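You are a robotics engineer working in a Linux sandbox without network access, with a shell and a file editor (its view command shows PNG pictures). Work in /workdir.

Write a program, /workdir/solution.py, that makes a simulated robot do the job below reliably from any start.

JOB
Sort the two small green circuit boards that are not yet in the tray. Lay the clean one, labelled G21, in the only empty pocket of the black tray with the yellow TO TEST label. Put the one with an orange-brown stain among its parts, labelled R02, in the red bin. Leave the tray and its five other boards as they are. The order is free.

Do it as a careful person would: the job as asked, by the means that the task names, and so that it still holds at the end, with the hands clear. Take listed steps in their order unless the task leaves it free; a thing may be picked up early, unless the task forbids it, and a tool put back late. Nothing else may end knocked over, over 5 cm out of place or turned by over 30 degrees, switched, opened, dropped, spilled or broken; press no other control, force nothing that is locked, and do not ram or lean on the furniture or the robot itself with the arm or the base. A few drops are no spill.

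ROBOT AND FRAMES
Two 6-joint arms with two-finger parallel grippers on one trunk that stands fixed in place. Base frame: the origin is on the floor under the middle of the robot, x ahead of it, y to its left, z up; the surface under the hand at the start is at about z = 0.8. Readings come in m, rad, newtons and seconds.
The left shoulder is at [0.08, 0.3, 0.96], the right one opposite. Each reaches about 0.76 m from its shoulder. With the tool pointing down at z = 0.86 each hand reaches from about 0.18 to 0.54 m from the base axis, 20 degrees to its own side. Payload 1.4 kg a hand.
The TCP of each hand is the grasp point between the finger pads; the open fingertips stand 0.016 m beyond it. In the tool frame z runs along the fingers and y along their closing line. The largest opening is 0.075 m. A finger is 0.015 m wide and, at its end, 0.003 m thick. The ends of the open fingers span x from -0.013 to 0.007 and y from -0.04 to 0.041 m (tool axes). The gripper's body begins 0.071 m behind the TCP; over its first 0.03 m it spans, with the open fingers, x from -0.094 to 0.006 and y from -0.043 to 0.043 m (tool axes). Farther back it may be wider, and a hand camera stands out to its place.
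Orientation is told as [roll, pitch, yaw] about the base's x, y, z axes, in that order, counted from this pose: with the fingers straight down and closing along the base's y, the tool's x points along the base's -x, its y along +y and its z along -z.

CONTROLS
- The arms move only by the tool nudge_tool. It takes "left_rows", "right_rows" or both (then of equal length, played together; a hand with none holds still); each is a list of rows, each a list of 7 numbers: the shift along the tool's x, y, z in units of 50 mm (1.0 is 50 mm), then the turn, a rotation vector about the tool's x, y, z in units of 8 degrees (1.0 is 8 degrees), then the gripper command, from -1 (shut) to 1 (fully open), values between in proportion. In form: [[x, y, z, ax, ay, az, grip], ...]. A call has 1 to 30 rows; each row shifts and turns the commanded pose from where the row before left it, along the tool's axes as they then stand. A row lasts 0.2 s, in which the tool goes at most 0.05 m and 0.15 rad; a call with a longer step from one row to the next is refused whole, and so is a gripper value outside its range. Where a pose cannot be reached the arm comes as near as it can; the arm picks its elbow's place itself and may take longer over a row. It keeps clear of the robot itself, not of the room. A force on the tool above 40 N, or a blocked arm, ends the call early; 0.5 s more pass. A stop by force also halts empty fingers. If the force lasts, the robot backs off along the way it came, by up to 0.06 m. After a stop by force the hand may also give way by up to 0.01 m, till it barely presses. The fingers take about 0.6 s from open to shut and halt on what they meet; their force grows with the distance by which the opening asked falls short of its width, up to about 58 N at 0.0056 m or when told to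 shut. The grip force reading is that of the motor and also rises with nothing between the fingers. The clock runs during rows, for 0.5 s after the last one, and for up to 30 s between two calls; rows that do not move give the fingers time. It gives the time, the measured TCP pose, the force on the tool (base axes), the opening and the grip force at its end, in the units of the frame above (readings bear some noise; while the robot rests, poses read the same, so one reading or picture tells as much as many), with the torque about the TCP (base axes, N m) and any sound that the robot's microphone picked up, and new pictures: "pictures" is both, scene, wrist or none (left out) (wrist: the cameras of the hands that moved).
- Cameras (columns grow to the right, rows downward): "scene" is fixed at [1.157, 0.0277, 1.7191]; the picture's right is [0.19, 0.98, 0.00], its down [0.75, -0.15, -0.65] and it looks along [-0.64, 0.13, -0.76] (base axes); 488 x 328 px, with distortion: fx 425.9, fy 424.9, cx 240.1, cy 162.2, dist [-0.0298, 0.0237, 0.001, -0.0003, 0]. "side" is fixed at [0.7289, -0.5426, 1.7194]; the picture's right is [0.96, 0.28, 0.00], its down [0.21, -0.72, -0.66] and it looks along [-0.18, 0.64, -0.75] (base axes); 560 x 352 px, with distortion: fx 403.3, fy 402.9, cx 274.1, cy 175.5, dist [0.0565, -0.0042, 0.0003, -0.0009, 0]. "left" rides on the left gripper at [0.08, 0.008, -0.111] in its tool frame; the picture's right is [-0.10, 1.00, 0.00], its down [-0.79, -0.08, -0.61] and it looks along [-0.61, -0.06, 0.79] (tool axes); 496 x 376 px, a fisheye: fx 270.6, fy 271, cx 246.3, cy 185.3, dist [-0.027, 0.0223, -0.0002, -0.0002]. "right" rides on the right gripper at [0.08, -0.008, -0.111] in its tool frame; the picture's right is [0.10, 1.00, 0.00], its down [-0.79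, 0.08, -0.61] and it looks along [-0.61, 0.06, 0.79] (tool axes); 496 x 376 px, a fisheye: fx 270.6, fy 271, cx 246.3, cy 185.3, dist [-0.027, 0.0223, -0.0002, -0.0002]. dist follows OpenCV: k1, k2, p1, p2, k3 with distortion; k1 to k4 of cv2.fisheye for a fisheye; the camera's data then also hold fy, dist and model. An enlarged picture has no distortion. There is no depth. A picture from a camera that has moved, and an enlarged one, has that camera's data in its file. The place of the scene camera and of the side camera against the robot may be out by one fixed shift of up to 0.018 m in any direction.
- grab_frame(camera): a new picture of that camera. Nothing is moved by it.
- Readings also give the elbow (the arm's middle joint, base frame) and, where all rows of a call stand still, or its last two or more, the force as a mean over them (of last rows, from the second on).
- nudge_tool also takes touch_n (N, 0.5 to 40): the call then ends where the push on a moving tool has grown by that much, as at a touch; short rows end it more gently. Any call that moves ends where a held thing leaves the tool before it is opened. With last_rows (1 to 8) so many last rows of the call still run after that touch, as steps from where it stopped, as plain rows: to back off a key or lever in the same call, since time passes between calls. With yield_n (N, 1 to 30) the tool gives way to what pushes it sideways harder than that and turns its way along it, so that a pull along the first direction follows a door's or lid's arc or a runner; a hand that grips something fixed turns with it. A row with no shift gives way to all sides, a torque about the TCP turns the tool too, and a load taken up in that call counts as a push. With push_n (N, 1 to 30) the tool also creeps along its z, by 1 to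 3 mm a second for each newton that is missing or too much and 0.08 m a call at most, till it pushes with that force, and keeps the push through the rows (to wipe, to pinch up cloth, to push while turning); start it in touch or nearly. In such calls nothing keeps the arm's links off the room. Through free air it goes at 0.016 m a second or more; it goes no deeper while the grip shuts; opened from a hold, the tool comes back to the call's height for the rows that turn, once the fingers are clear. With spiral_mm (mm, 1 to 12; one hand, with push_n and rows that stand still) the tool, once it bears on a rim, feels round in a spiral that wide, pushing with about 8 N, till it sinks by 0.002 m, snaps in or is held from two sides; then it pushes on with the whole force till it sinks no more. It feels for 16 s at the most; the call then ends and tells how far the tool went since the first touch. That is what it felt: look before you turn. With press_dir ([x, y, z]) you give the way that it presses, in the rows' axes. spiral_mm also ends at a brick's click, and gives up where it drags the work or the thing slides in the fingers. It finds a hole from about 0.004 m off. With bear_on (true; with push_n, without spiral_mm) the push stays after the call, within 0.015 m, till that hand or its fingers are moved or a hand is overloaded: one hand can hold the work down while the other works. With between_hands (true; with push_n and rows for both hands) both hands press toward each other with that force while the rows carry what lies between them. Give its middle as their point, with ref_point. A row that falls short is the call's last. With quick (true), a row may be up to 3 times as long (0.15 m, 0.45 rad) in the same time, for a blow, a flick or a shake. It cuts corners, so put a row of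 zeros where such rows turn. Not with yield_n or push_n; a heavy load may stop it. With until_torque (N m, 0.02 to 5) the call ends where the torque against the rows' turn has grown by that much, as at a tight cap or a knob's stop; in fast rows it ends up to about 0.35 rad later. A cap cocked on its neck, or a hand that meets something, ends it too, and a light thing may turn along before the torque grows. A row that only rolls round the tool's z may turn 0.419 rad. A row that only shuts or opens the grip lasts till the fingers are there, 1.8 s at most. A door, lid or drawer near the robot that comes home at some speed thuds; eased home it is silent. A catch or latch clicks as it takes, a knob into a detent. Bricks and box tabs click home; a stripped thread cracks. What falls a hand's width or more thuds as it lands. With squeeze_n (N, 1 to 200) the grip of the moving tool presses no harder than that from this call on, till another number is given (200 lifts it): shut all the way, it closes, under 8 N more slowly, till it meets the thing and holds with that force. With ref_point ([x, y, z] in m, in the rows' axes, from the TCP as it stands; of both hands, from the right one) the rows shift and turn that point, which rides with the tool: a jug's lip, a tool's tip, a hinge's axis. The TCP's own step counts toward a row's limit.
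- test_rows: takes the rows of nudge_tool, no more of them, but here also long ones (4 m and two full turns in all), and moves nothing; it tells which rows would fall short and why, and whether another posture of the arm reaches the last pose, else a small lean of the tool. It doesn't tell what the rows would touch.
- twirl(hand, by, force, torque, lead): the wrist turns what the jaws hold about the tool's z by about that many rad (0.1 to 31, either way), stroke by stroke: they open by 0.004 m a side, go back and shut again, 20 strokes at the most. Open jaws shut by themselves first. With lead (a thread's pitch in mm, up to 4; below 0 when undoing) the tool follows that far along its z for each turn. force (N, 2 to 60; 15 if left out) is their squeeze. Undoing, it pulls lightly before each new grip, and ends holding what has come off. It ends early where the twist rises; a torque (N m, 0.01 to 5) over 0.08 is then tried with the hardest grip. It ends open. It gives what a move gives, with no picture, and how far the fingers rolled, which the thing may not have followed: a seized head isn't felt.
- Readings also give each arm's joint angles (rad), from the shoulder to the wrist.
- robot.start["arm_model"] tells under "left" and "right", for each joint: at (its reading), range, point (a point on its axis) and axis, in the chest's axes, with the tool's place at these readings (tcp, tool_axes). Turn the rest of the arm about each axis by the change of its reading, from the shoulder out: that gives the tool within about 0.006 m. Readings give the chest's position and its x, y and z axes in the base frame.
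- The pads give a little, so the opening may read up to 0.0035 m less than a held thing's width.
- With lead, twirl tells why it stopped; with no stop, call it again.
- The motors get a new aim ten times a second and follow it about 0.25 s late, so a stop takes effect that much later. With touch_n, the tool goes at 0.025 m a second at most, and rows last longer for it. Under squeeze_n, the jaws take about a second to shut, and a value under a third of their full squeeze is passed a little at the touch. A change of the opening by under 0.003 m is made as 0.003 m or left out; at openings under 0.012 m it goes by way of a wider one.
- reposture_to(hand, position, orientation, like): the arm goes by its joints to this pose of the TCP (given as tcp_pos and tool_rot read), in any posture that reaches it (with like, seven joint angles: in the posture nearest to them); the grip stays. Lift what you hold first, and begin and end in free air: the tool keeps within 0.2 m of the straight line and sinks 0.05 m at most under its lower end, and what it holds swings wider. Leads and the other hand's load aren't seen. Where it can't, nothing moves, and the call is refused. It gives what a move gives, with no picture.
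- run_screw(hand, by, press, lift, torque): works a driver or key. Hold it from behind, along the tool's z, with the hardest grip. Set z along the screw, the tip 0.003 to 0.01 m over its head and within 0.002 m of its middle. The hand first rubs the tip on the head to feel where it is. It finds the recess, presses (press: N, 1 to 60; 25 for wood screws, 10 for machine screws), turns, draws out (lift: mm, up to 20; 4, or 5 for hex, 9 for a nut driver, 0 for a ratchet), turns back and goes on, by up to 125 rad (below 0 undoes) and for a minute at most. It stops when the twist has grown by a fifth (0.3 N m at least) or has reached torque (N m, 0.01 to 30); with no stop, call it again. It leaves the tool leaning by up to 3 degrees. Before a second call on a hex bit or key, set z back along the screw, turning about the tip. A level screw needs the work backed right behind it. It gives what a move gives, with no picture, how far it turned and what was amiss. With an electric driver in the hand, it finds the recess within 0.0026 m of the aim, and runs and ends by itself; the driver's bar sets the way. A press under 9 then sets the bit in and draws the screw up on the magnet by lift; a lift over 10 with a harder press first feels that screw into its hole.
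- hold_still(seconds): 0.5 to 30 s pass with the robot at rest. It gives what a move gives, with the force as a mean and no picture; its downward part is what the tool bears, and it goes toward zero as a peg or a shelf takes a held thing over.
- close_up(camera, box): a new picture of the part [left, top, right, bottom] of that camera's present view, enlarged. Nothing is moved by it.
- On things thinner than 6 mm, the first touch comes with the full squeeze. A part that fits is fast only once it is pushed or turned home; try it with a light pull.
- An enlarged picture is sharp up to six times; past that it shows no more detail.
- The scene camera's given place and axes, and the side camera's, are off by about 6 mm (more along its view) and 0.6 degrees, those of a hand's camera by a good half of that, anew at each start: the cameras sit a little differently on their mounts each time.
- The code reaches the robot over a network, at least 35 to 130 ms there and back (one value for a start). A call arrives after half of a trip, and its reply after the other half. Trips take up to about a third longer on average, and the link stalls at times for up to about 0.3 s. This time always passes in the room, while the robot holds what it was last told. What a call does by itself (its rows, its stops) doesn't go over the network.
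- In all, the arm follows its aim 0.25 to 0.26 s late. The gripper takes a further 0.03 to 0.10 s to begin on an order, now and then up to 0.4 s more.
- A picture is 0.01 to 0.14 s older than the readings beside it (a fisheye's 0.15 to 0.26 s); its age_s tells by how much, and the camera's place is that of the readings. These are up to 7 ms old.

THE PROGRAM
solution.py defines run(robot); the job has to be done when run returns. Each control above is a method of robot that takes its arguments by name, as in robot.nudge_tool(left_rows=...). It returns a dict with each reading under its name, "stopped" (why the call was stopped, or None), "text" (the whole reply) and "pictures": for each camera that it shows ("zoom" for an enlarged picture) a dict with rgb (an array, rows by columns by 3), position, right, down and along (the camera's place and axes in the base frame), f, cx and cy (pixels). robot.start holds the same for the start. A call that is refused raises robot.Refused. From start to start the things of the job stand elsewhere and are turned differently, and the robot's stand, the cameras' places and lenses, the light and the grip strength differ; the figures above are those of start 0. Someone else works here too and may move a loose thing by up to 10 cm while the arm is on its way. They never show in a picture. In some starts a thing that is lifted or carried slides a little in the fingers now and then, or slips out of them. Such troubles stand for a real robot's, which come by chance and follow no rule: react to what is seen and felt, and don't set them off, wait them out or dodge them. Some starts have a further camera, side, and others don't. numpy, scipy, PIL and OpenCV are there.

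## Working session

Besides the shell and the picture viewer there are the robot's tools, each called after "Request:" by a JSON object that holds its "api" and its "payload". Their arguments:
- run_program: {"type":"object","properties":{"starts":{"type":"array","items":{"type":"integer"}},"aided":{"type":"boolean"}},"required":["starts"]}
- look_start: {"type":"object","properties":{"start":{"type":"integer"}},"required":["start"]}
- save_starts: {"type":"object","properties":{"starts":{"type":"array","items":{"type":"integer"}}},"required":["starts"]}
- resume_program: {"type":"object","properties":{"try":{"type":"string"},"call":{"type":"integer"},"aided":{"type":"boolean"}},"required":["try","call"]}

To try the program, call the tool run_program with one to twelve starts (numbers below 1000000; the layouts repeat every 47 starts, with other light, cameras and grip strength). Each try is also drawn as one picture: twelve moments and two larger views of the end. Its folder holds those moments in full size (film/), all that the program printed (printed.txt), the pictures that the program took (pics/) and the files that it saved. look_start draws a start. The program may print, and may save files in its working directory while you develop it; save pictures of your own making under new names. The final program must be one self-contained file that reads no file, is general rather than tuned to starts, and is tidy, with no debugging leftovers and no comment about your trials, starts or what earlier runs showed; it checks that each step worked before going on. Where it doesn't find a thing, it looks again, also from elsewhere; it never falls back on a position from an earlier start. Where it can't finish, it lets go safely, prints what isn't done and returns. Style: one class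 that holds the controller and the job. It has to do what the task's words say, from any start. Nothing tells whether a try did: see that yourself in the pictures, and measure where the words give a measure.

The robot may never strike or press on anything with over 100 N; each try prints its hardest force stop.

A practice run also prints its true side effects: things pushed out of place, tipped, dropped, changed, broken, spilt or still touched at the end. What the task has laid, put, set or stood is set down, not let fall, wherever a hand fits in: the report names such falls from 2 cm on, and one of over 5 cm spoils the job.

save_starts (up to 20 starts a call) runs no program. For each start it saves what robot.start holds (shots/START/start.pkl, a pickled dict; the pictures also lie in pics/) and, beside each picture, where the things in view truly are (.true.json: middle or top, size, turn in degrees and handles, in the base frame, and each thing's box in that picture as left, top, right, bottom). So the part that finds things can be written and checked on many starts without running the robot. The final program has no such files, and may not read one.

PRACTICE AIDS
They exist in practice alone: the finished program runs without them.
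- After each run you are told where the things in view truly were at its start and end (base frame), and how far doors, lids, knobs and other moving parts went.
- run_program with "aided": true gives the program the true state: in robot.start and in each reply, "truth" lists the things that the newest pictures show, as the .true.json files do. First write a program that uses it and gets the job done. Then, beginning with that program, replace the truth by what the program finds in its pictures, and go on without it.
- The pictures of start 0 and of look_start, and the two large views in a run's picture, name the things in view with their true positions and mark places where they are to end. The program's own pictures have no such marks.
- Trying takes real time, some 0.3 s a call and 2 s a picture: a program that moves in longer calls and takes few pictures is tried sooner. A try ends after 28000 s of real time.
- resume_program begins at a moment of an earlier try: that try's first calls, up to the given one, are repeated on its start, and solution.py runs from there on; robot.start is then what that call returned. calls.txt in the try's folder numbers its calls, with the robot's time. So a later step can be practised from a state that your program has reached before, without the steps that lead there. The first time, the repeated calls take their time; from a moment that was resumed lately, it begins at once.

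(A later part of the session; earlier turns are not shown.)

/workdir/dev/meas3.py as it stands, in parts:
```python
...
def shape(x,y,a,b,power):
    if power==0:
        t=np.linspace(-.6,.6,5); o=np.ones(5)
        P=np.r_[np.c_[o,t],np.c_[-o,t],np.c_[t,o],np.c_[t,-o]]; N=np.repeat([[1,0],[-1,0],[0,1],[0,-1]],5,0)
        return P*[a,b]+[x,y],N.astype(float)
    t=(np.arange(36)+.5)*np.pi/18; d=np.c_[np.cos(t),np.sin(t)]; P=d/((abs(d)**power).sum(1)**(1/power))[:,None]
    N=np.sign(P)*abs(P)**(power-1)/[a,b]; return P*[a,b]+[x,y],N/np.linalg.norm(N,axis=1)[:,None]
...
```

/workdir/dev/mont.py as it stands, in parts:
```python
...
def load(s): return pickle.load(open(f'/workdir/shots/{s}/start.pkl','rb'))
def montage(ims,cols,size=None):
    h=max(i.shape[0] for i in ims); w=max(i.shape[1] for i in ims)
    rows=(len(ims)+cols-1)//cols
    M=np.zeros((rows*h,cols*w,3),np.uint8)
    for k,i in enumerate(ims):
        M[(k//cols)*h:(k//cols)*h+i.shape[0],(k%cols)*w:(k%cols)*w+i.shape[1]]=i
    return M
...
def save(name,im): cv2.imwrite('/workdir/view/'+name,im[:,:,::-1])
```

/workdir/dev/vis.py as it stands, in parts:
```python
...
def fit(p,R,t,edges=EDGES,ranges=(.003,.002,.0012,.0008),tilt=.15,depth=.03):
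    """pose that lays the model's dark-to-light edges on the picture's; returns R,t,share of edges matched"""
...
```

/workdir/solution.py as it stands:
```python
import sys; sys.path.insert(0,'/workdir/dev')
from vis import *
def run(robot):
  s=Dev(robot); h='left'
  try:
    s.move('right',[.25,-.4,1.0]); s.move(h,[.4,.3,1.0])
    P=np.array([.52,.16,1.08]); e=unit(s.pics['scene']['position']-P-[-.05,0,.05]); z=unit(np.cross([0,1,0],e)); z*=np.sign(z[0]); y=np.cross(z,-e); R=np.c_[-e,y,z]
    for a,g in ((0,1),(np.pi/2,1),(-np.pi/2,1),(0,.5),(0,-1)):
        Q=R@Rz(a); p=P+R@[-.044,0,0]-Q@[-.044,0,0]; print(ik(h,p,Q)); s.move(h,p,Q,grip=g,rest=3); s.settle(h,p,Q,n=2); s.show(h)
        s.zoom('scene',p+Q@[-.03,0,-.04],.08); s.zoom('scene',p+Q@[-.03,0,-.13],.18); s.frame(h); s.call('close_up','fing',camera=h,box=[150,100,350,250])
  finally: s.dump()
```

View /workdir/view/a.png

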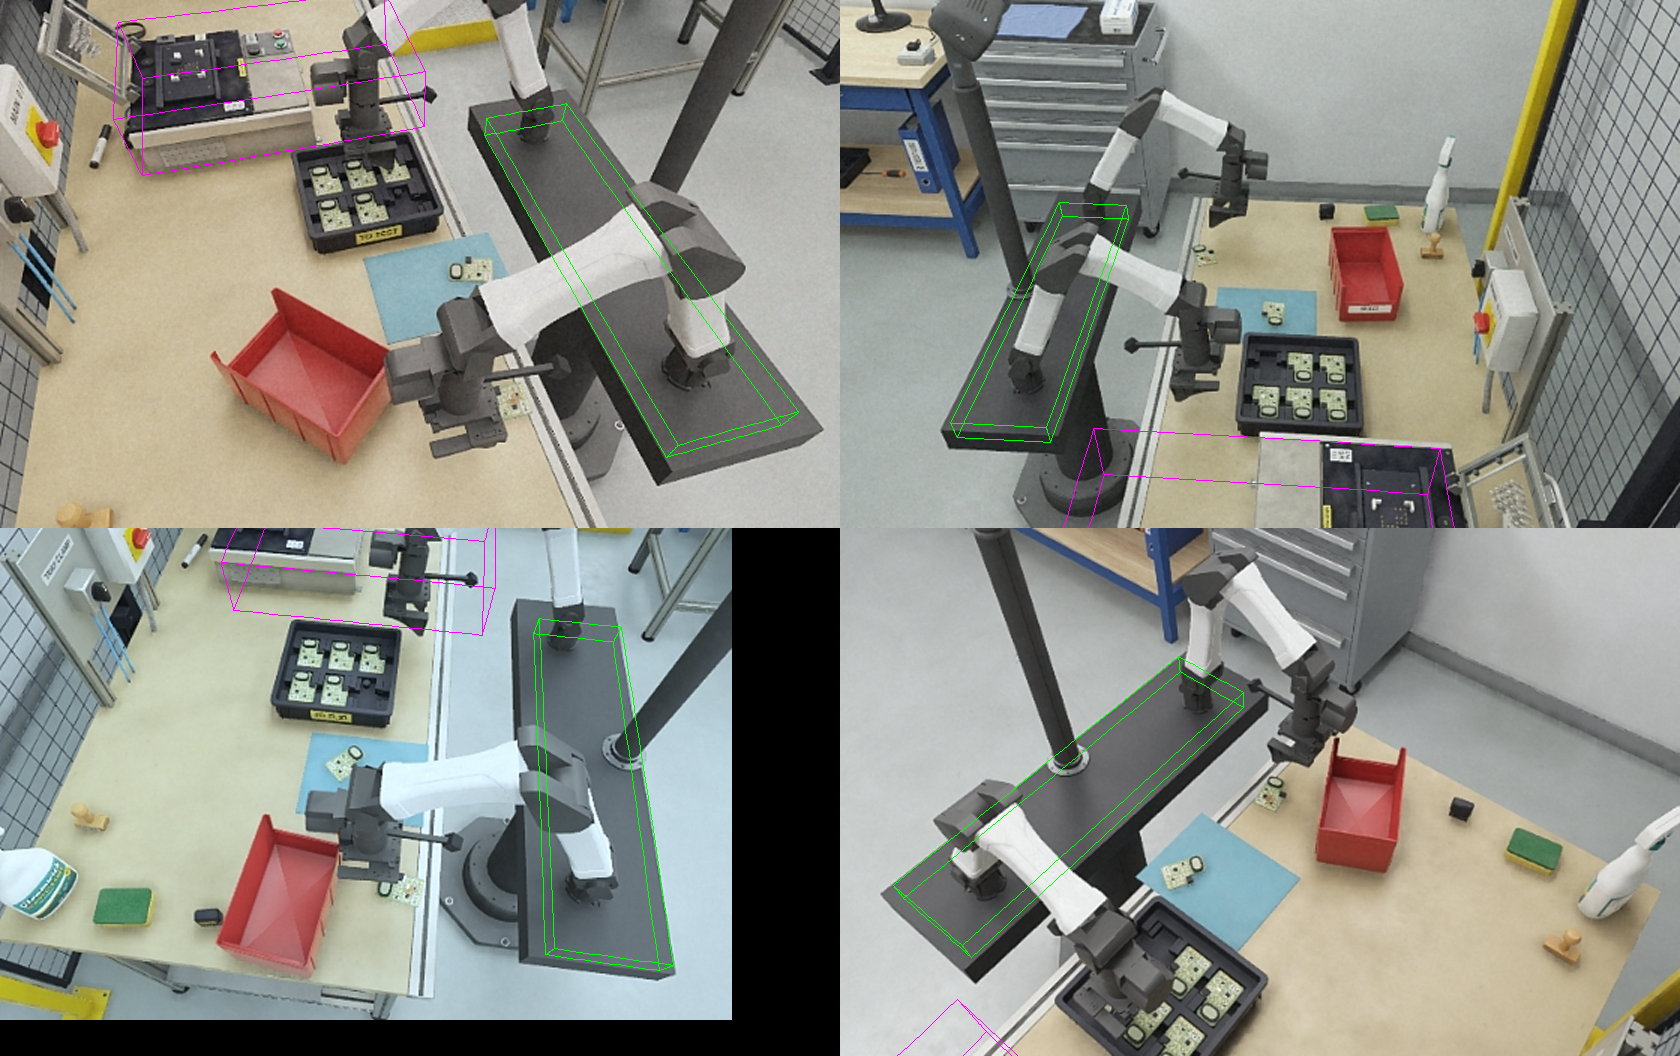

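```bash
cd /workdir
cat > dev/sol.py <<'E'
"""Sort two loose circuit boards: the stained one into the red bin, the clean one into the tray.

The fixed cameras find things roughly; a hand's camera then guides each grasp, and the left hand's
camera watches the right hand lay the clean board into its pocket.

Lengths are in metres. Poses are 4x4 arrays, and most helpers also take stacks of them. A board's frame
lies in the middle of its top face, with x toward the connector and y toward the speaker.
"""
from collections import namedtuple

import cv2
import numpy as np
from numpy.linalg import inv, norm
from scipy.spatial.transform import Rotation

MM = 1e-3
HANDS = ('left', 'right')
BENCH = 0.8
HOVER = 0.05                    # height from which a hand comes down on its work
SQUEEZE = 22
WIDEST = 0.075

# The board: outline, black chips (x, y, half sizes, height) and speaker ring (x, y, half sizes).
FOOT = 4.5 * MM
OUTLINE = np.array([[-28, -42], [28, -42], [28, 10], [11, 10], [11, 42], [-28, 42]]) * MM
CHIPS = np.array([[-12, -16, 4, 4, .85], [8, -27, 3, 2.23, .8], [-19, 2, 2.5, 1.95, .85],
                  [20.4, 3.8, 7.2, 5.7, 5.1]]) * MM
RING = np.array([-8.42, 27.03, 17.38, 12.4]) * MM
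RING_INSIDE = np.array([-8.43, 27.04, 13.28, 8.29]) * MM
RING_TOP = 4.8 * MM
CORNERS = np.c_[OUTLINE, np.zeros(6)]

# The tray has its boards' axes; its frame lies in the middle of the plane of their top faces.
SEAT = BENCH + 0.0365
PITCH = np.array([0.0739, 0.1035])
CELLS = np.array([[i * PITCH[0], j * PITCH[1], 0] for i in (-1, 0, 1) for j in (-.5, .5)])
TRAY_HALF, TRAY_RIM, TRAY_WALL = np.array([0.1335, 0.129]), 0.028, 0.012

# The bin's frame lies in the middle of its base; the low end is at -y.
BIN_HALF, BIN_TOP, BIN_LIP, BIN_FLOOR = np.array([0.075, 0.1175]), 0.125, 0.068, 0.004

# The arm: joint ranges, and balls (x, y, z, radius) that enclose a finger and the rest of the hand.
JOINT_LOW = np.array([-2.583, -1.536, 0.35, -1.536, 0.035, -2.059])
JOINT_HIGH = np.array([3.019, 2.059, 3.054, 1.536, 3.107, 2.059])
FINGER = np.array([[0, 1.5, 10, 6], [0, 2, 0, 7], [-11, 2, 0, 7], [-2, 3, -14, 9], [-22, 2, -14, 9],
                   [-4, 6, -31, 12], [-24, 4, -31, 12], [-43, 3, -32, 10], [-6, 12, -53, 14],
                   [-32, 10, -53, 14], [-58, 6, -52, 14], [-81, 4, -58, 14]]) * MM
PALM = np.array([[x, y, -77, 14] for x in (-82, -57, -31, -6) for y in (-34, -11, 11, 34)]
                + [[-44, 0, z, 31] for z in (-108, -135, -165)]
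                + [[-82, 0, -96, 18], [82, 0, -118, 23], [52, 0, -125, 11], [30, 0, -131, 11], [5, 0, -137, 11]]) * MM
WRIST = np.array([[-35, 0, 74, 36], [-66, 0, 74, 36], [0, 0, 40, 40], [0, 0, 0, 46]]) * MM
FOREARM = np.array([[-60, 0, 185, 40], [-55, 0, 125, 40], [-45, 0, 65, 45], [0, 0, 0, 55]]) * MM
LOAD = np.array([[x, y, 0, 5] for x in (-24, 0, 24) for y in (-38, -13, 13, 38)]) * MM

Grip = namedtuple('Grip', 'pose lean width opening')
Sighting = namedtuple('Sighting', 'pose stained in_tray')


# ---------------------------------------------------------------- geometry

def pose(place=(0, 0, 0), turn=(0, 0, 0)):
    place, turn = np.broadcast_arrays(np.asarray(place, float), np.asarray(turn, float))
    out = np.zeros(place.shape[:-1] + (4, 4))
    out[..., :3, :3] = Rotation.from_rotvec(turn.reshape(-1, 3).copy()).as_matrix().reshape(turn.shape + (3,))
    out[..., :3, 3] = place
    out[..., 3, 3] = 1
    return out


def about(axis, angle):
    return pose(turn=np.multiply.outer(angle, np.eye(3)['xyz'.index(axis)]))


def raised(frame, height):
    return pose((0, 0, height)) @ frame


def moved(frame, step):
    """The frame shifted by step[:3] and turned about its own origin by step[3:], both in the outer axes."""
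    out = pose(turn=step[..., 3:]) @ frame
    out[..., :3, 3] = frame[..., :3, 3] + step[..., :3]
    return out


def step_between(start, end):
    turn = Rotation.from_matrix(end[..., :3, :3] @ np.swapaxes(start[..., :3, :3], -1, -2)).as_rotvec()
    return np.concatenate([end[..., :3, 3] - start[..., :3, 3], turn], -1)


def near(first, second, distance, degrees):
    step = step_between(first, second)
    return norm(step[:3]) < distance and norm(step[3:]) < np.radians(degrees)


def placed(frame, points):
    return np.asarray(points) @ np.swapaxes(frame[..., :3, :3], -1, -2) + frame[..., None, :3, 3]


def heading(frame):
    return np.arctan2(frame[..., 1, 0] - frame[..., 0, 1], frame[..., 0, 0] + frame[..., 1, 1])


def tilt(frame):
    return np.arccos(np.clip(frame[..., 2, 2], -1, 1))


def level(frame, z):
    return pose((*frame[:2, 3], z), (0, 0, heading(frame)))


def rigid_fit(model, seen):
    """The pose that lays the model's points best on the seen ones."""
    turn = Rotation.align_vectors(seen - seen.mean(0), model - model.mean(0))[0]
    return pose(seen.mean(0) - turn.apply(model.mean(0)), turn.as_rotvec())


def box(frame, low, high):
    return frame @ pose(np.add(low, high) / 2), np.subtract(high, low) / 2


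def box_distance(points, obstacle):
    frame, half = obstacle
    out = np.abs((points - frame[:3, 3]) @ frame[:3, :3]) - half
    return norm(np.maximum(out, 0), axis=-1) + np.minimum(out.max(-1), 0)


def lack(value, wanted, scale):
    """A cost that grows as the value falls short of what is wanted."""
    return (np.maximum(wanted - value, 0) / scale) ** 2


# ---------------------------------------------------------------- arms

def links(hand, q):
    """The frames of forearm, wrist and tool at the joint angles q."""
    side = -1 if hand == 'left' else 1
    upper = pose((.06, -.3 * side, .96)) @ about('z', side * q[..., 0]) @ pose((.02, 0, 0)) @ about('y', q[..., 1])
    forearm = upper @ pose((0, 0, .264)) @ about('y', q[..., 2])
    wrist = forearm @ pose((-.06, 0, .245)) @ about('y', q[..., 3])
    tool = (wrist @ pose((0, 0, .074)) @ about('x', side * (q[..., 4] - np.pi / 2))
            @ about('z', side * q[..., 5]) @ pose((.044, 0, .1663)))
    return forearm, wrist, tool


def joints(hand, tool):
    """Joint angles for a tool pose, the reach left to spare, and the least room left in a joint's range."""
    side = -1 if hand == 'left' else 1
    centre = placed(tool, [[-.044, 0, -.1663]])[..., 0, :] - (.06, -.3 * side, .96)
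    bearing = np.arctan2(centre[..., 1], centre[..., 0])
    axes = about('z', -bearing) @ tool
    pitch = np.arctan2(axes[..., 0, 2], axes[..., 2, 2]) % (2 * np.pi)
    out = norm(centre[..., :2], axis=-1) - .02 - .074 * np.sin(pitch)
    up = centre[..., 2] - .074 * np.cos(pitch)
    upper, lower, span = .264, np.hypot(.06, .245), np.hypot(out, up)
    bend = np.arccos(np.clip((span ** 2 - upper ** 2 - lower ** 2) / (2 * upper * lower), -1, 1))
    shoulder = np.arctan2(out, up) - np.arctan2(lower * np.sin(bend), upper + lower * np.cos(bend))
    elbow = bend + np.arctan2(.06, .245)
    q = np.stack([side * bearing, shoulder, elbow, pitch - shoulder - elbow,
                  np.pi / 2 - side * np.arcsin(np.clip(axes[..., 1, 2], -1, 1)),
                  side * np.arctan2(axes[..., 1, 0], axes[..., 1, 1])], -1)
    room = np.minimum(q - JOINT_LOW, JOINT_HIGH - q).min(-1)
    return np.clip(q, JOINT_LOW, JOINT_HIGH), upper + lower - span, room


def lifted(q, angle):
    """The posture with the whole arm swung up about the shoulder."""
    return q - np.multiply.outer(angle, np.eye(6)[1])


def body(hand, q, gap, load=None):
    """Centres and radii of the balls that enclose the arm; the held board's and the fingers' come last."""
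    forearm, wrist, tool = links(hand, q)
    finger = FINGER + (0, gap / 2, 0, 0)
    parts = [(forearm, FOREARM), (wrist, WRIST), (tool, PALM), (tool, finger), (tool, finger * (1, -1, 1, 1))]
    if load is not None:
        parts.append((tool @ load, LOAD))
    return (np.concatenate([placed(frame, balls[:, :3]) for frame, balls in parts], -2),
            np.concatenate([balls[:, 3] for _, balls in parts]))


def finger_shapes(gap):
    """Convex pieces that make up the lower part of both fingers, in the tool frame."""
    cuts = [(16, -5, 3), (3, -16, 5.5), (-11, -26, 7.6), (-45, -70, 22)]
    rings = [np.array([[6, 0, z], [6, thick, z], [front, 0, z], [front, 3, z]]) * MM for z, front, thick in cuts]
    return [(np.r_[low, high] + (0, gap / 2, 0)) * (1, side, 1) for low, high in zip(rings, rings[1:])
            for side in (-1, 1)]


def grips(point, turns, width, opening):
    """Tool poses in the board's frame that put the lowest edge of the fingertips at the point."""
    return [Grip(pose(np.multiply(point, MM), (0, 0, turn)) @ about('x', np.pi) @ about('y', -lean)
                 @ pose((-np.clip(lean / 0.3, -1, 1) * 5.5 * MM, 0, -16 * MM)), lean, width, opening)
            for turn in turns for lean in np.radians(np.arange(-20, 46, 5))]


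SPEAKER_GRIPS = grips((-8.4, 27, 0), (0, np.pi), 0.0245, 0.038)
EDGE_GRIPS = grips((0, -3, -4.5), (np.pi / 2, -np.pi / 2), 0.0555, 0.073)
GRIPS = SPEAKER_GRIPS + EDGE_GRIPS


# ---------------------------------------------------------------- pictures

def camera_pose(raw):
    frame = pose(raw['position'])
    frame[:3, :3] = Rotation.from_matrix(np.transpose([raw['right'], raw['down'], raw['along']])).as_matrix()
    return frame


def project(picture, points):
    x, y, z = np.moveaxis((points - picture['pose'][:3, 3]) @ picture['pose'][:3, :3], -1, 0)
    k = picture.get('dist')
    if picture.get('model') == 'fisheye':
        radius = np.hypot(x, y) + 1e-12
        angle = np.arctan2(radius, z)
        scale = angle * np.polyval([*k[::-1], 1], angle ** 2) / radius
        u, v = x * scale, y * scale
    else:
        u, v = x / np.maximum(z, 1e-3), y / np.maximum(z, 1e-3)
        if picture.get('model') == 'radial':
            r2 = np.minimum(u * u + v * v, 1.5)
            scale = np.polyval([k[4], k[1], k[0], 1], r2)
            u, v = (u * scale + 2 * k[2] * u * v + k[3] * (r2 + 2 * u * u),
                    v * scale + k[2] * (r2 + 2 * v * v) + 2 * k[3] * u * v)
    return np.stack([picture['cx'] + picture['f'] * u, picture['cy'] + picture.get('fy', picture['f']) * v], -1)


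def within(picture, pixels, border=0):
    size = np.array(picture['rgb'].shape[1::-1])
    return ((pixels >= border) & (pixels <= size - 1 - border)).all(-1)


def sample(image, pixels, method=cv2.INTER_LINEAR):
    return cv2.remap(image, pixels.astype(np.float32), None, method, borderMode=cv2.BORDER_REPLICATE)


def painted(shape, polygons):
    """A mask of the convex hulls of the given sets of pixels."""
    mask = np.zeros(shape[:2], np.uint8)
    for polygon in polygons:
        cv2.fillConvexPoly(mask, cv2.convexHull(np.round(np.clip(polygon, -2e4, 2e4) * 16).astype(np.int32)), 1, shift=4)
    return mask


def plan_view(picture, image, plane, half, cell):
    """The image as it lies on the plane, and which part of that the picture shows."""
    nx, ny = (int(h / cell) for h in half)
    points = placed(plane, np.stack(np.meshgrid(np.arange(-nx, nx + 1), np.arange(-ny, ny + 1), 0), -1)[:, :, 0] * cell)
    pixels = project(picture, points)
    blur = 0.4 * cell * picture['f'] / norm(picture['pose'][:3, 3] - plane[:3, 3])
    if blur > 0.5:
        image = cv2.GaussianBlur(image, (0, 0), blur)
    return sample(image, pixels), within(picture, pixels) & (sample(picture['hidden'], pixels) == 0)


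def onto_height(picture, frame, z):
    """The level pose at height z that the camera sees in the same direction as the frame."""
    eye = picture['pose'][:3, 3]
    return pose(eye + (frame[:3, 3] - eye) * (z - eye[2]) / (frame[2, 3] - eye[2]), (0, 0, heading(frame)))


def find_edges(picture, points, outward, along, reach):
    """Near each point the strongest dark-to-light edge: its pixel, its normal and whether it counts."""
    pixels = project(picture, points)
    normal = (project(picture, points + 1e-4 * along) - pixels)[:, ::-1] * (1, -1)
    normal /= norm(normal, axis=1, keepdims=True)
    normal *= np.sign(((project(picture, points + 1e-4 * outward) - pixels) * normal).sum(1, keepdims=True))
    steps = np.arange(-reach - 2, reach + 2.01, 0.125)
    profile = sample(picture['smooth'], pixels[:, None] + steps[:, None] * normal[:, None], cv2.INTER_CUBIC)
    rise = profile[:, 16:] - profile[:, :-16]
    best, strength = rise.argmax(1), rise.max(1)
    edges = pixels + steps[best + 8][:, None] * normal
    valid = (strength > max(0.5, 0.3 * np.percentile(strength, 80))) & (best > 0) & (best < rise.shape[1] - 1)
    return edges, normal, valid


def refine(misfit, valid, scale, spread, start):
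    """Robust least squares for the parameters of misfit, each expected within its spread of zero."""
    x, prior = np.array(start, float), np.diag(1 / np.square(spread))
    for _ in range(5):
        error = misfit(x)
        slope = np.stack([(misfit(x + 1e-5 * unit) - error) / 1e-5 for unit in np.eye(len(x))], 1)
        weight = valid / (2 * scale * (1 + (error / scale) ** 2)) ** 2
        x -= np.linalg.solve(slope.T @ (weight[:, None] * slope) + prior, slope.T @ (weight * error) + prior @ x)
    return x


def chip_edge(chip):
    along, one = np.linspace(-.6, .6, 5), np.ones(5)
    unit = np.r_[np.c_[one, along], np.c_[-one, along], np.c_[along, one], np.c_[along, -one]]
    return chip[:2] + unit * chip[2:4], np.trunc(unit)


def ring_edge(ring):
    angle = (np.arange(36) + .5) * np.pi / 18
    unit = np.c_[np.cos(angle), np.sin(angle)]
    unit /= norm(unit, 2.9, axis=1, keepdims=True)
    outward = np.sign(unit) * np.abs(unit) ** 1.9 / ring[2:]
    return ring[:2] + unit * ring[2:], outward / norm(outward, axis=1, keepdims=True)


def board_edges():
    """Points on the edges of the black parts, the way to the light side, and the edges' foot and top."""
    inside, outward = ring_edge(RING_INSIDE)
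    parts = [(*chip_edge(chip), 0, chip[4]) for chip in CHIPS]
    parts += [(*ring_edge(RING), 0, RING_TOP), (inside, -outward, RING_TOP - 0.3 * MM, RING_TOP)]
    return (np.concatenate([part[0] for part in parts]), np.concatenate([part[1] for part in parts]),
            np.concatenate([[part[2:]] * len(part[0]) for part in parts]))


EDGE_POINTS, EDGE_NORMALS, EDGE_HEIGHTS = board_edges()


def board_pattern(yaw, slant, cell):
    """A plan view of the board's black parts, seen at a slant, and the mask of the board."""
    half = int(0.054 / cell)
    size, turn = (4 * (2 * half + 1),) * 2, about('z', yaw)[:2, :2]

    def pixels(points, height=0):
        return ((points @ turn.T + slant * height) / cell + half + .5) * 4 - .5

    def shrunk(mask):
        return cv2.resize(mask.astype(np.float32), None, fx=.25, fy=.25, interpolation=cv2.INTER_AREA)

    square = np.array([[1, 1], [1, -1], [-1, -1], [-1, 1]])
    parts = [(chip[:2] + square * chip[2:4], chip[4]) for chip in CHIPS] + [(ring_edge(RING)[0], RING_TOP)]
    black = painted(size, [np.r_[pixels(points), pixels(points, height)] for points, height in parts])
    board = painted(size, [pixels(.96 * OUTLINE[[0, 1, 2, 3]]), pixels(.96 * OUTLINE[[0, 3, 4, 5]])]) | black
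    black[painted(size, [pixels(ring_edge(RING_INSIDE)[0], RING_TOP)]) > 0] = 0
    return cv2.GaussianBlur(1 - shrunk(black), (0, 0), .8), (shrunk(board) > .6).astype(np.float32)


def search_boards(picture, plane, half, turn=180, cell=1.5 * MM, count=1):
    """The best matches (score, pose) of the board on the plane, turned by up to so many degrees."""
    rim = int(0.054 / cell)
    view, shown = plan_view(picture, picture['grey'], plane, np.add(half, (rim + .01) * cell), cell)
    shown = shown.astype(np.float32)
    view = cv2.GaussianBlur(view, (0, 0), .7)
    view = (view - view.mean()) * shown
    eye = (inv(plane) @ picture['pose'])[:3, 3]
    yaws = np.radians(np.linspace(-turn, turn, 2 * int(np.ceil(turn / 9)) + 1))
    scores = []
    for yaw in yaws:
        pattern, mask = board_pattern(yaw, -eye[:2] / eye[2], cell)
        n, v, vv, p, pp, vp = (cv2.matchTemplate(image, kernel * mask, cv2.TM_CCORR) for image, kernel in (
            (shown, 1), (view, 1), (view ** 2, 1), (shown, pattern), (shown, pattern ** 2), (view, pattern)))
        n = np.maximum(n, 0.6 * mask.sum())
        whole = mask.sum() * pattern[mask > 0].var()
        scores.append((vp - v * p / n) / np.sqrt((np.maximum(vv - v * v / n, 0) + n / 4)
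                                                 * np.maximum(pp - p * p / n, 0.75 * whole)))
    scores = np.array(scores)
    best, matches = scores.max(0) * within(picture, project(picture, plane[:3, 3]) * 0), []
    for _ in range(count):
        row, column = np.unravel_index(best.argmax(), best.shape)
        place = (np.array([column, row]) - (np.array(best.shape[::-1]) - 1) / 2) * cell
        matches.append((best[row, column], plane @ pose((*place, 0), (0, 0, yaws[scores[:, row, column].argmax()]))))
        cv2.circle(best, (int(column), int(row)), int(0.035 / cell), 0, -1)
    return matches


def fit_board(picture, guess):
    """The pose that lays the board's edges on the picture's, and the share of them that agree."""
    outward = np.c_[EDGE_NORMALS, np.zeros(len(EDGE_NORMALS))]
    step, board = np.zeros(6), guess
    for reach in np.array([3, 2, 1.2, .8]) * MM:
        eye = (inv(board) @ picture['pose'])[:3, 3]
        facing = ((eye[:2] - EDGE_POINTS) * EDGE_NORMALS).sum(1) > 0
        model = np.c_[EDGE_POINTS, np.where(facing, *EDGE_HEIGHTS.T)]
        scale = picture['f'] / norm(eye)
        edges, normal, valid = find_edges(picture, placed(board, model), outward @ board[:3, :3].T,
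                                          np.cross((0, 0, 1), outward) @ board[:3, :3].T, reach * scale)
        pixels = project(picture, placed(board, model))
        shown = within(picture, pixels, 3) & (sample(picture['hidden'], pixels[None])[0] == 0)
        valid &= shown

        def misfit(x):
            return ((project(picture, placed(moved(guess, x), model)) - edges) * normal).sum(1)

        step = refine(misfit, valid, max(reach * scale / 5, .35), (.03, .03, .03, .15, .15, .3), step)
        board = moved(guess, step)
    agree = valid & (np.abs(misfit(step)) < max(.7, .3 * MM * scale))
    return board, agree.sum() / max(shown.sum(), 0.6 * len(shown))


def find_board(picture, guess, distance, turn):
    """The pose of the board within so far and so many degrees of the guess, or None."""
    board, share = fit_board(picture, search_boards(picture, guess, (distance, distance), turn)[0][1])
    for _ in range(2):
        if 0.2 < share < 0.8:
            board, share = max((board, share), fit_board(picture, board), key=lambda fit: fit[1])
    note('find', share=share)  #DBG
    return board if share > 0.5 else None


def stain_strength(picture, board):
    """How much redder than the rest of the board its reddest patch is."""
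    rgb = picture['rgb'].astype(np.float32) + 10
    view, shown = plan_view(picture, np.log(rgb[..., 0] / rgb[..., 1]), board @ pose((0, -.016, 0)), (.022, .021), MM)
    if not shown.any():
        return 0
    return cv2.GaussianBlur((view - np.median(view[shown])) * shown, (0, 0), 4).max()


def lies_in_tray(picture, board):
    """Whether the board has the black tray all round it."""
    view, shown = plan_view(picture, picture['grey'], board, (.04, .052), 2 * MM)
    border = np.ones_like(shown)
    border[3:-3, 3:-3] = False
    return np.percentile(view[border], 70) < 0.72 * np.median(view[~border])


def tray_layout(boards):
    """The tray's pose and the index of its empty cell if the boards fill five of its cells, else None."""
    for first in boards:
        for cell in CELLS:
            places = placed(pose(cell) @ inv(first), [board[:3, 3] for board in boards])
            filled = {i: board for board, place in zip(boards, places) for i in range(len(CELLS))
                      if norm((place - CELLS[i])[:2]) < 0.02 and near(first, board, 1, 15)}
            if len(filled) == len(CELLS) - 1:
                return tray_pose(filled), (set(range(len(CELLS))) - set(filled)).pop()
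    return None


def tray_pose(filled):
    return rigid_fit(np.concatenate([CELLS[i] + CORNERS for i in filled]),
                     np.concatenate([placed(board, CORNERS) for board in filled.values()]))


def redness(picture):
    red, green, blue = np.moveaxis(picture['rgb'].astype(np.float32) + 6, -1, 0)
    return (red > 1.5 * green) & (red > 1.35 * blue) & (green < 1.3 * blue)


def bin_outline(picture, frame):
    x, y = BIN_HALF
    faces = [[(i * x, j * y, z) for j in (-1, 1) for z in (0, BIN_TOP)] for i in (-1, 1)]
    faces += [[(i * x, y, z) for i in (-1, 1) for z in (0, BIN_TOP)],
              [(i * x, j * y, z) for i in (-1, 1) for j in (-1, 1) for z in (0, BIN_LIP)]]
    return painted(picture['rgb'].shape, [project(picture, placed(frame, face)) for face in faces]) > 0


def fit_bin(picture):
    """The red bin's pose and how clearly its low end shows, or None."""
    plane = pose((0.6, 0, BENCH + BIN_TOP / 2))
    red = redness(picture)
    view, shown = plan_view(picture, red.astype(np.float32), plane, (.4, .6), 5 * MM)
    _, _, stats, centres = cv2.connectedComponentsWithStats(((view > .5) & shown).astype(np.uint8))
    if len(stats) < 2 or stats[1:, cv2.CC_STAT_AREA].max() < 500:
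        return None
    centre = plane[:2, 3] + (centres[1 + stats[1:, cv2.CC_STAT_AREA].argmax()] - np.array(view.shape[::-1]) // 2) * 5 * MM
    weight = np.where(red, 1, -0.4) / red.sum()

    def score(x):
        return weight[bin_outline(picture, pose((x[0], x[1], BENCH), (0, 0, x[2] * 8)))].sum()

    def climbed(x, sizes):
        best = score(x)
        for size in sizes:
            while True:
                trials = x + size * np.r_[np.eye(3), -np.eye(3)]
                scores = [score(trial) for trial in trials]
                if max(scores) <= best:
                    break
                best, x = max(scores), trials[np.argmax(scores)]
        return best, x

    rough = max((climbed(np.r_[centre, yaw / 8], (.016, .008)) for yaw in np.arange(6) * np.pi / 6),
                key=lambda fit: fit[0])[1]
    (best, x), (other, _) = sorted((climbed(rough + (0, 0, flip / 8), (.004, .002, .001)) for flip in (0, np.pi)),
                                   key=lambda fit: -fit[0])
    note('bin', best=best, other=other)  #DBG
    return (pose((x[0], x[1], BENCH), (0, 0, x[2] * 8)), best - other) if best > 0.6 else None


def finger_edges(gap):
    """Points on the fingers' outlines as their own camera sees them, the way out, and the way along."""
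    points = []
    for side in (-1, 1):
        for back in np.r_[3:24:3, 29:60:4]:
            slope = 0.177 if back < 26 else 0.419
            out = gap / 2 / MM + np.interp(back, (0, 26, 60), (2.95, 7.55, 21.8))
            points.append([(6, side * out, 15.3 - back), (0, side, slope), (0, side * slope, -1)])
        for back in np.r_[3:46:3]:
            front = np.interp(back, (0, 12, 26, 46), (-4.4, -15.4, -24.7, -37.4))
            points.append([(front, side * gap / 2 / MM, 15.3 - back), (0, -side, 0), (-.93, 0, -1)])
        for out in (1.1, 1.4, 1.7):
            points.append([(6, side * (gap / 2 / MM + out), 16.1), (0, 0, 1), (0, 1, 0)])
    points = np.array(points, float)
    return points[:, 0] * MM, points[:, 1], points[:, 2]


def fit_fingers(picture, gap):
    """How far from their due place the fingers appear (tool axes), and the share of their edges that agree."""
    points, outward, along = finger_edges(gap)
    axes = picture['tool'][:3, :3].T
    shift = np.zeros(3)
    for reach in (18, 12, 8, 5, 3, 3):
        edges, normal, valid = find_edges(picture, placed(picture['tool'], points + shift), outward @ axes,
                                          along @ axes, reach)

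        def misfit(x):
            return ((project(picture, placed(picture['tool'], points + x)) - edges) * normal).sum(1)

        shift = refine(misfit, valid, max(reach / 6, .4), (.005, .005, .005), shift)
    return shift, (valid & (np.abs(misfit(shift)) < 1)).mean()


#CONTROLLER
E
cat > dev/build.py <<'E'
import sys,re
src=open('/workdir/dev/sol.py').read()
if len(sys.argv)>1 and sys.argv[1]=='final':
    src=''.join(l for l in src.splitlines(True) if not l.rstrip().endswith('#DBG'))
else:
    src+='\n\n'+open('/workdir/dev/tail.py').read()
open('/workdir/solution.py','w').write(src); compile(src,'solution.py','exec'); print(len(src.splitlines()),'lines')
E
cat > dev/off.py <<'E'
import sys,json,time,pickle; sys.path.insert(0,'/workdir/dev')
import sol; from sol import *; from mont import load,montage,lab,save
np.set_printoptions(precision=3,suppress=True,linewidth=170)
NOTES=[]
sol.note=lambda *a,**k: NOTES.append((a,k))
def prep(raw):
    g=np.sqrt(raw['rgb'].astype(np.float32).mean(2))
    return dict(raw,pose=camera_pose(raw),grey=g,smooth=cv2.GaussianBlur(g,(0,0),.8),hidden=np.zeros(g.shape,np.uint8))
def truth(s):
    T={}
    for c in ('scene','side','left','right'):
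        for t in json.load(open(f'/workdir/shots/{s}/pics/000_{c}.true.json'))['things']:
            n=t['name']; c=t.get('centre',t.get('top')); y=np.radians(t.get('yaw',0))
            if n=='circuit board':
                n='clean' if abs(c[2]-.808)<.0012 else 'stained' if c[2]<.807 else 'F%.2f%.2f'%(c[0],c[1]); T[n]=pose((c[0],c[1],c[2]-.0005),(0,0,y))
            elif n=='reject bin': T['bin']=pose((c[0],c[1],.8),(0,0,y))
            elif n=='small board tray': T['tray']=pose((c[0],c[1],SEAT),(0,0,y))
            elif 'pocket' in n: T['pocket']=pose((c[0],c[1],SEAT),(0,0,y))
    return T
E
cat > dev/o1.py <<'E'
from off import *
E=[];S=[]
for s in range(34):
    d=load(s); T=truth(s); out=f'{s:2d}'
    for c in ('scene','side'):
        p=prep(d['pictures'][c]); t0=time.time(); r=fit_bin(p); t1=time.time()
        M=search_boards(p,pose((.57,0,.82)),(.36,.52),cell=.0025,count=10); t2=time.time(); off=None; cl=0
        for sc,b in M:
            k=[n for n in T if n not in('bin','tray','pocket') and norm(onto_height(p,b,T[n][2,3])[:2,3]-T[n][:2,3])<.04 and near(b,T[n],1,15)]
            if k:
                b=onto_height(p,b,T[k[0]][2,3]); S.append((k[0][0],sc,stain_strength(p,b),lies_in_tray(p,b)))
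                if k[0]=='stained': off=T['stained'][:2,3]-b[:2,3]
            else: cl=max(cl,sc)
        if r is None: out+=' none'; continue
        e=step_between(T['bin'],r[0]); out+=f' | {c} {NOTES[-1][1]["best"]:.2f} d{r[1]:.3f} e{(e[:2]*1e3).round()} {np.degrees(e[5]):.0f} cal{None if off is None else ((e[:2]+off)*1e3).round()} clut{cl:.2f}'
    print(out)
print(t1-t0,t2-t1)
for k in 'csF':
    A=np.array([x[1:] for x in S if x[0]==k],float); print(k,len(A),np.percentile(A,[0,5,50,95,100],axis=0).T)
E
cd dev; python o1.py
```

```text
 0 | scene 0.93 d0.027 e[-5. 13.] 1 calNone clut0.91 | side 0.88 d0.024 e[ 5. 13.] -1 cal[-3. 10.] clut0.87
 1 | scene 0.88 d0.030 e[1. 1.] -1 cal[-4.  2.] clut0.85 | side 0.86 d0.012 e[12. 12.] -1 cal[-0. 14.] clut0.90
 2 | scene 0.92 d0.033 e[-13. -14.] 0 cal[3. 2.] clut0.85 | side 0.97 d0.031 e[3. 3.] -1 cal[1. 6.] clut0.88
 3 | scene 0.92 d0.077 e[-9. 23.] -2 calNone clut0.93 | side 0.88 d0.042 e[ -4. -15.] 1 calNone clut0.85
 4 | scene 0.94 d0.079 e[-2.  1.] -1 calNone clut0.91 | side 0.95 d0.030 e[ -9. -17.] 1 calNone clut0.89
 5 | scene 0.85 d0.123 e[-0.  1.] -1 calNone clut0.92 | side 0.88 d0.094 e[-4. 17.] -5 cal[7. 4.] clut0.67
 6 | scene 0.90 d0.029 e[-25.   5.] 1 cal[-2. 11.] clut0.90 | side 0.95 d0.036 e[-16.  -7.] -1 calNone clut0.89
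 7 | scene 0.97 d0.010 e[-15. -12.] 1 calNone clut0.87 | side 0.94 d0.082 e[-13.   3.] -3 cal[-1.  5.] clut0.89
 8 | scene 0.94 d0.100 e[-4. 25.] 4 calNone clut0.92 | side 0.87 d0.032 e[10. -3.] 3 calNone clut0.84
 9 | scene 0.97 d0.008 e[-20.  24.] -1 calNone clut0.92 | side 0.95 d0.023 e[9. 0.] 0 cal[11. -2.] clut0.86
10 | scene 0.90 d0.029 e[-15.  -9.] 2 calNone clut0.91 | side 0.95 d0.034 e[ -1. -15.] 0 calNone clut0.84
11 | scene 0.96 d0.023 e[-9. -3.] 1 calNone clut0.92 | side 0.94 d0.035 e[3. 1.] -1 cal[  3. -11.] clut0.88
12 | scene 0.98 d0.029 e[-30.   4.] 2 calNone clut0.92 | side 0.85 d0.028 e[-9. 30.] -3 cal[ 6. 14.] clut0.89
13 | scene 0.96 d0.093 e[-17.  14.] -0 calNone clut0.89 | side 0.90 d0.002 e[-27.  -7.] 1 calNone clut0.66
14 | scene 0.97 d0.030 e[ 3. 13.] 1 calNone clut0.91 none
15 | scene 0.88 d0.023 e[10.  4.] 2 calNone clut0.89 | side 0.96 d0.013 e[-2.  4.] 1 calNone clut0.88
16 | scene 0.94 d0.021 e[-17.  21.] 0 cal[5. 4.] clut0.94 | side 0.91 d0.031 e[-7.  2.] 1 cal[-7. -3.] clut0.84
17 | scene 0.95 d0.017 e[-11.  -1.] -1 calNone clut0.89 | side 0.93 d0.019 e[-8. 34.] 2 calNone clut0.92
18 | scene 0.84 d0.057 e[-12.  26.] 6 calNone clut0.89 | side 0.90 d0.056 e[32. 26.] -1 cal[ 5. 17.] clut0.75
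19 | scene 0.97 d0.010 e[-2. 13.] 1 calNone clut0.92 | side 0.92 d0.034 e[-6.  2.] 2 cal[-5. -2.] clut0.89
20 | scene 0.87 d0.017 e[10. 55.] -1 calNone clut0.90 | side 0.95 d0.028 e[2. 4.] -0 calNone clut0.88
21 | scene 0.84 d0.083 e[ 5. -3.] 1 calNone clut0.93 | side 0.85 d0.036 e[ -4. -14.] -2 calNone clut0.87
22 | scene 0.87 d0.038 e[-11.   7.] 0 calNone clut0.83 | side 0.94 d0.026 e[-11.  -8.] -0 calNone clut0.86
23 | scene 0.85 d0.055 e[ 1. -0.] 2 cal[-2.  0.] clut0.85 | side 0.94 d0.060 e[-13.  17.] 0 calNone clut0.91
24 | scene 0.96 d0.025 e[4. 1.] 0 calNone clut0.94 | side 0.92 d0.017 e[ 0. -2.] -0 cal[-5. 11.] clut0.67
25 | scene 0.87 d0.030 e[ 10. -22.] 3 cal[  3. -12.] clut0.67 | side 0.93 d0.103 e[-10.   7.] 2 calNone clut0.85
26 | scene 0.88 d0.045 e[-3. 44.] -179 cal[ 8. 50.] clut0.90 | side 0.93 d0.005 e[-13.   2.] -1 calNone clut0.83
27 | scene 0.88 d0.018 e[-2. 10.] -0 cal[5. 6.] clut0.92 | side 0.94 d0.040 e[-3. -0.] 1 calNone clut0.88
28 | scene 0.95 d0.032 e[5. 8.] 0 calNone clut0.93 | side 0.92 d0.027 e[ -2. -14.] -1 calNone clut0.91
29 | scene 0.92 d0.030 e[-28.  -6.] -0 calNone clut0.88 | side 0.97 d0.026 e[-13.  -0.] 0 cal[1. 6.] clut0.90
30 | scene 0.82 d0.051 e[29. -4.] -1 calNone clut0.92 | side 0.91 d0.016 e[-6. -8.] -0 cal[-6.  0.] clut0.92
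31 | scene 0.89 d0.043 e[-8. -4.] 1 calNone clut0.91 | side 0.95 d0.053 e[-1.  6.] 1 cal[-4.  3.] clut0.89
32 | scene 0.97 d0.033 e[-10.  28.] 0 calNone clut0.88 | side 0.91 d0.017 e[3. 6.] -2 calNone clut0.87
33 | scene 0.91 d0.085 e[-16.   4.] 1 calNone clut0.92 | side 0.94 d0.088 e[-11.  -2.] -1 calNone clut0.85
0.12983322143554688 0.3695645332336426
c 48 [[0.806 0.827 0.862 0.887 0.907]
 [0.007 0.009 0.014 0.024 0.046]
 [0.    0.    0.    0.    0.   ]]
s 23 [[0.795 0.802 0.846 0.894 0.901]
 [0.053 0.074 0.101 0.137 0.14 ]
 [0.    0.    0.    0.    0.   ]]
F 151 [[0.684 0.811 0.851 0.886 0.9  ]
 [0.011 0.012 0.018 0.024 0.029]
 [0.    0.    0.    0.    0.   ]]
```

```bash
cd /workdir/dev; python - <<'E'
s=open('sol.py').read()
s=s.replace("""        n = np.maximum(n, 0.6 * mask.sum())
        whole = mask.sum() * pattern[mask > 0].var()
        scores.append((vp - v * p / n) / np.sqrt((np.maximum(vv - v * v / n, 0) + n / 4)
                                                 * np.maximum(pp - p * p / n, 0.75 * whole)))
    scores = np.array(scores)
    best, matches = scores.max(0) * within(picture, project(picture, plane[:3, 3]) * 0), []
""","""        n = np.maximum(n, 1)
        whole = mask.sum() * pattern[mask > 0].var()
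        scores.append((vp - v * p / n) / np.sqrt((np.maximum(vv - v * v / n, 0) + mask.sum() / 4)
                                                 * np.maximum(pp - p * p / n, 0.85 * whole)) * (n > mask.sum() / 2))
    scores = np.array(scores)
    best, matches = scores.max(0), []
""")
s=s.replace("trials = x + size * np.r_[np.eye(3), -np.eye(3)]","trials = x + size * (np.indices((3, 3, 3)).reshape(3, -1).T - 1)")
s=s.replace("    return np.percentile(view[border], 70) < 0.72 * np.median(view[~border])","    return np.percentile(view[border], 70) / np.median(view[8:-8, 8:-8])")
open('sol.py','w').write(s)
E
cat >> o1.py <<'E'
E
python o1.py
```

```text
 0 | scene 0.93 d0.027 e[-5. 13.] 1 cal[-11.   1.] clut0.67 | side 0.89 d0.025 e[ 9. 10.] -3 cal[1. 7.] clut0.67
 1 | scene 0.88 d0.029 e[1. 1.] -1 cal[-4.  2.] clut0.68 | side 0.86 d0.012 e[18. 14.] 1 cal[ 6. 16.] clut0.68
 2 | scene 0.92 d0.035 e[-13. -14.] 0 cal[3. 2.] clut0.70 | side 0.97 d0.031 e[3. 4.] -1 cal[1. 7.] clut0.67
 3 | scene 0.92 d0.076 e[-9. 23.] -2 cal[-6.  6.] clut0.65 | side 0.88 d0.039 e[ -4. -15.] 1 cal[  7. -14.] clut0.66
 4 | scene 0.94 d0.078 e[-2.  1.] -1 cal[-1.  4.] clut0.65 | side 0.95 d0.031 e[ -7. -19.] -0 cal[-2. -1.] clut0.64
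 5 | scene 0.85 d0.123 e[-0.  1.] -1 cal[2. 7.] clut0.70 | side 0.88 d0.093 e[-5. 15.] -2 cal[6. 2.] clut0.67
 6 | scene 0.90 d0.029 e[-24.   4.] 1 cal[-1. 10.] clut0.68 | side 0.95 d0.036 e[-16.  -7.] -1 cal[-4. -0.] clut0.69
 7 | scene 0.97 d0.010 e[-16. -13.] 0 calNone clut0.70 | side 0.94 d0.081 e[-12.   3.] -2 cal[-0.  5.] clut0.67
 8 | scene 0.94 d0.099 e[-5. 24.] 3 cal[-3.  5.] clut0.67 | side 0.87 d0.031 e[ 9. -1.] 3 cal[ 7. -5.] clut0.70
 9 | scene 0.97 d0.008 e[-20.  24.] -1 cal[1. 3.] clut0.68 | side 0.95 d0.023 e[9. 0.] 0 cal[11. -2.] clut0.67
10 | scene 0.90 d0.010 e[-15.  -9.] 2 cal[ 7. -2.] clut0.66 | side 0.95 d0.029 e[ -1. -15.] 0 cal[ 3. -5.] clut0.67
11 | scene 0.96 d0.024 e[-8. -3.] 2 cal[4. 3.] clut0.66 | side 0.94 d0.033 e[3. 1.] -1 cal[  3. -11.] clut0.65
12 | scene 0.98 d0.029 e[-30.   4.] 2 cal[8. 2.] clut0.69 | side 0.86 d0.030 e[-8. 31.] -1 cal[ 7. 15.] clut0.70
13 | scene 0.96 d0.049 e[-17.  14.] -0 calNone clut0.71 | side 0.91 d0.005 e[-12.  -5.] 2 calNone clut0.66
14 | scene 0.97 d0.031 e[ 5. 11.] 2 cal[-1.  2.] clut0.67 none
15 | scene 0.88 d0.020 e[13. -1.] 4 cal[-2. 10.] clut0.69 | side 0.96 d0.014 e[-1.  4.] 1 calNone clut0.69
16 | scene 0.94 d0.021 e[-17.  21.] 0 cal[5. 4.] clut0.68 | side 0.91 d0.033 e[-6.  4.] -1 cal[-6. -1.] clut0.67
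17 | scene 0.95 d0.017 e[-13.  -3.] 0 cal[ -5. -10.] clut0.68 | side 0.93 d0.019 e[-9. 36.] 3 cal[1. 7.] clut0.67
18 | scene 0.84 d0.058 e[-12.  26.] 6 cal[-22.  30.] clut0.69 | side 0.90 d0.054 e[32. 27.] -1 cal[ 5. 18.] clut0.64
19 | scene 0.97 d0.010 e[-2. 13.] 1 cal[-1.  8.] clut0.68 | side 0.92 d0.035 e[-5. -1.] 2 cal[-4. -5.] clut0.68
20 | scene 0.87 d0.018 e[ 7. 54.] -3 calNone clut0.82 | side 0.95 d0.026 e[2. 4.] -0 cal[-3. -7.] clut0.67
21 | scene 0.84 d0.084 e[ 7. -7.] 3 cal[-5.  4.] clut0.66 | side 0.85 d0.037 e[ -5. -14.] -1 cal[-8. -6.] clut0.69
22 | scene 0.87 d0.039 e[-12.   6.] -0 calNone clut0.66 | side 0.94 d0.025 e[-11.  -8.] -0 calNone clut0.67
23 | scene 0.86 d0.060 e[-5.  6.] 2 cal[-8.  6.] clut0.67 | side 0.94 d0.060 e[-11.  18.] -1 cal[-7. 11.] clut0.69
24 | scene 0.96 d0.025 e[3. 4.] 0 cal[-2.  6.] clut0.68 | side 0.92 d0.017 e[-2. -4.] 1 cal[-7.  9.] clut0.67
25 | scene 0.87 d0.028 e[ 10. -22.] 3 cal[  3. -12.] clut0.67 | side 0.93 d0.101 e[-10.   7.] 2 calNone clut0.64
26 | scene 0.88 d0.045 e[-3. 44.] -179 cal[ 8. 50.] clut0.68 | side 0.93 d0.005 e[-13.   4.] -0 calNone clut0.65
27 | scene 0.89 d0.018 e[-2. 11.] 0 cal[5. 7.] clut0.67 | side 0.94 d0.042 e[-3. -1.] 1 cal[ 2. -6.] clut0.69
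28 | scene 0.95 d0.033 e[ 2. 10.] 0 cal[-3.  4.] clut0.68 | side 0.92 d0.026 e[ -2. -14.] -1 cal[ -7. -10.] clut0.66
29 | scene 0.92 d0.033 e[-25.  -4.] 1 cal[-1.  1.] clut0.68 | side 0.97 d0.025 e[-12.  -1.] 0 cal[2. 5.] clut0.67
30 | scene 0.82 d0.052 e[28. -5.] 0 calNone clut0.87 | side 0.91 d0.016 e[ -8. -12.] 0 cal[-8. -4.] clut0.66
31 | scene 0.89 d0.043 e[-8. -2.] 1 cal[-6.  6.] clut0.66 | side 0.95 d0.053 e[-1.  7.] 1 cal[-4.  4.] clut0.65
32 | scene 0.97 d0.033 e[-12.  27.] 0 calNone clut0.66 | side 0.91 d0.019 e[3. 3.] 1 cal[ 4. -4.] clut0.68
33 | scene 0.91 d0.049 e[-15.   6.] 1 cal[-2.  3.] clut0.69 | side 0.94 d0.088 e[-10.  -2.] -2 cal[0. 5.] clut0.65
0.4106481075286865 0.33241915702819824
c 64 [[0.806 0.823 0.861 0.887 0.907]
 [0.007 0.009 0.014 0.023 0.046]
 [0.943 0.956 0.973 0.988 1.011]]
s 56 [[0.71  0.734 0.829 0.89  0.901]
 [0.053 0.081 0.106 0.141 0.558]
 [0.911 1.022 1.059 1.106 1.136]]
F 276 [[0.622 0.676 0.84  0.881 0.9  ]
 [0.008 0.012 0.018 0.026 0.035]
 [0.632 0.656 0.707 0.739 0.764]]
```

```bash
cd /workdir/dev; sed -i 's|    return np.percentile(view\[border\], 70) / np.median(view\[8:-8, 8:-8\])|    return np.percentile(view[border], 70) < 0.84 * np.median(view[8:-8, 8:-8])|' sol.py; cat > o2.py <<'E'
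from off import *
ims=[]
for s,c in ((20,'scene'),(26,'scene'),(18,'scene'),(30,'scene'),(1,'side'),(12,'side'),(21,'scene'),(22,'scene')):
    p=prep(load(s)['pictures'][c]); r=fit_bin(p); im=p['rgb'].copy(); m=bin_outline(p,r[0]); red=redness(p); v=im.copy(); v[red&~m]=(0,255,0); v[m&~red]=(0,0,255)
    ims.append(lab(v,f'{s}{c}'))
save('a.png',montage(ims,3))
E
python o2.py
```

```text
(no output)
```

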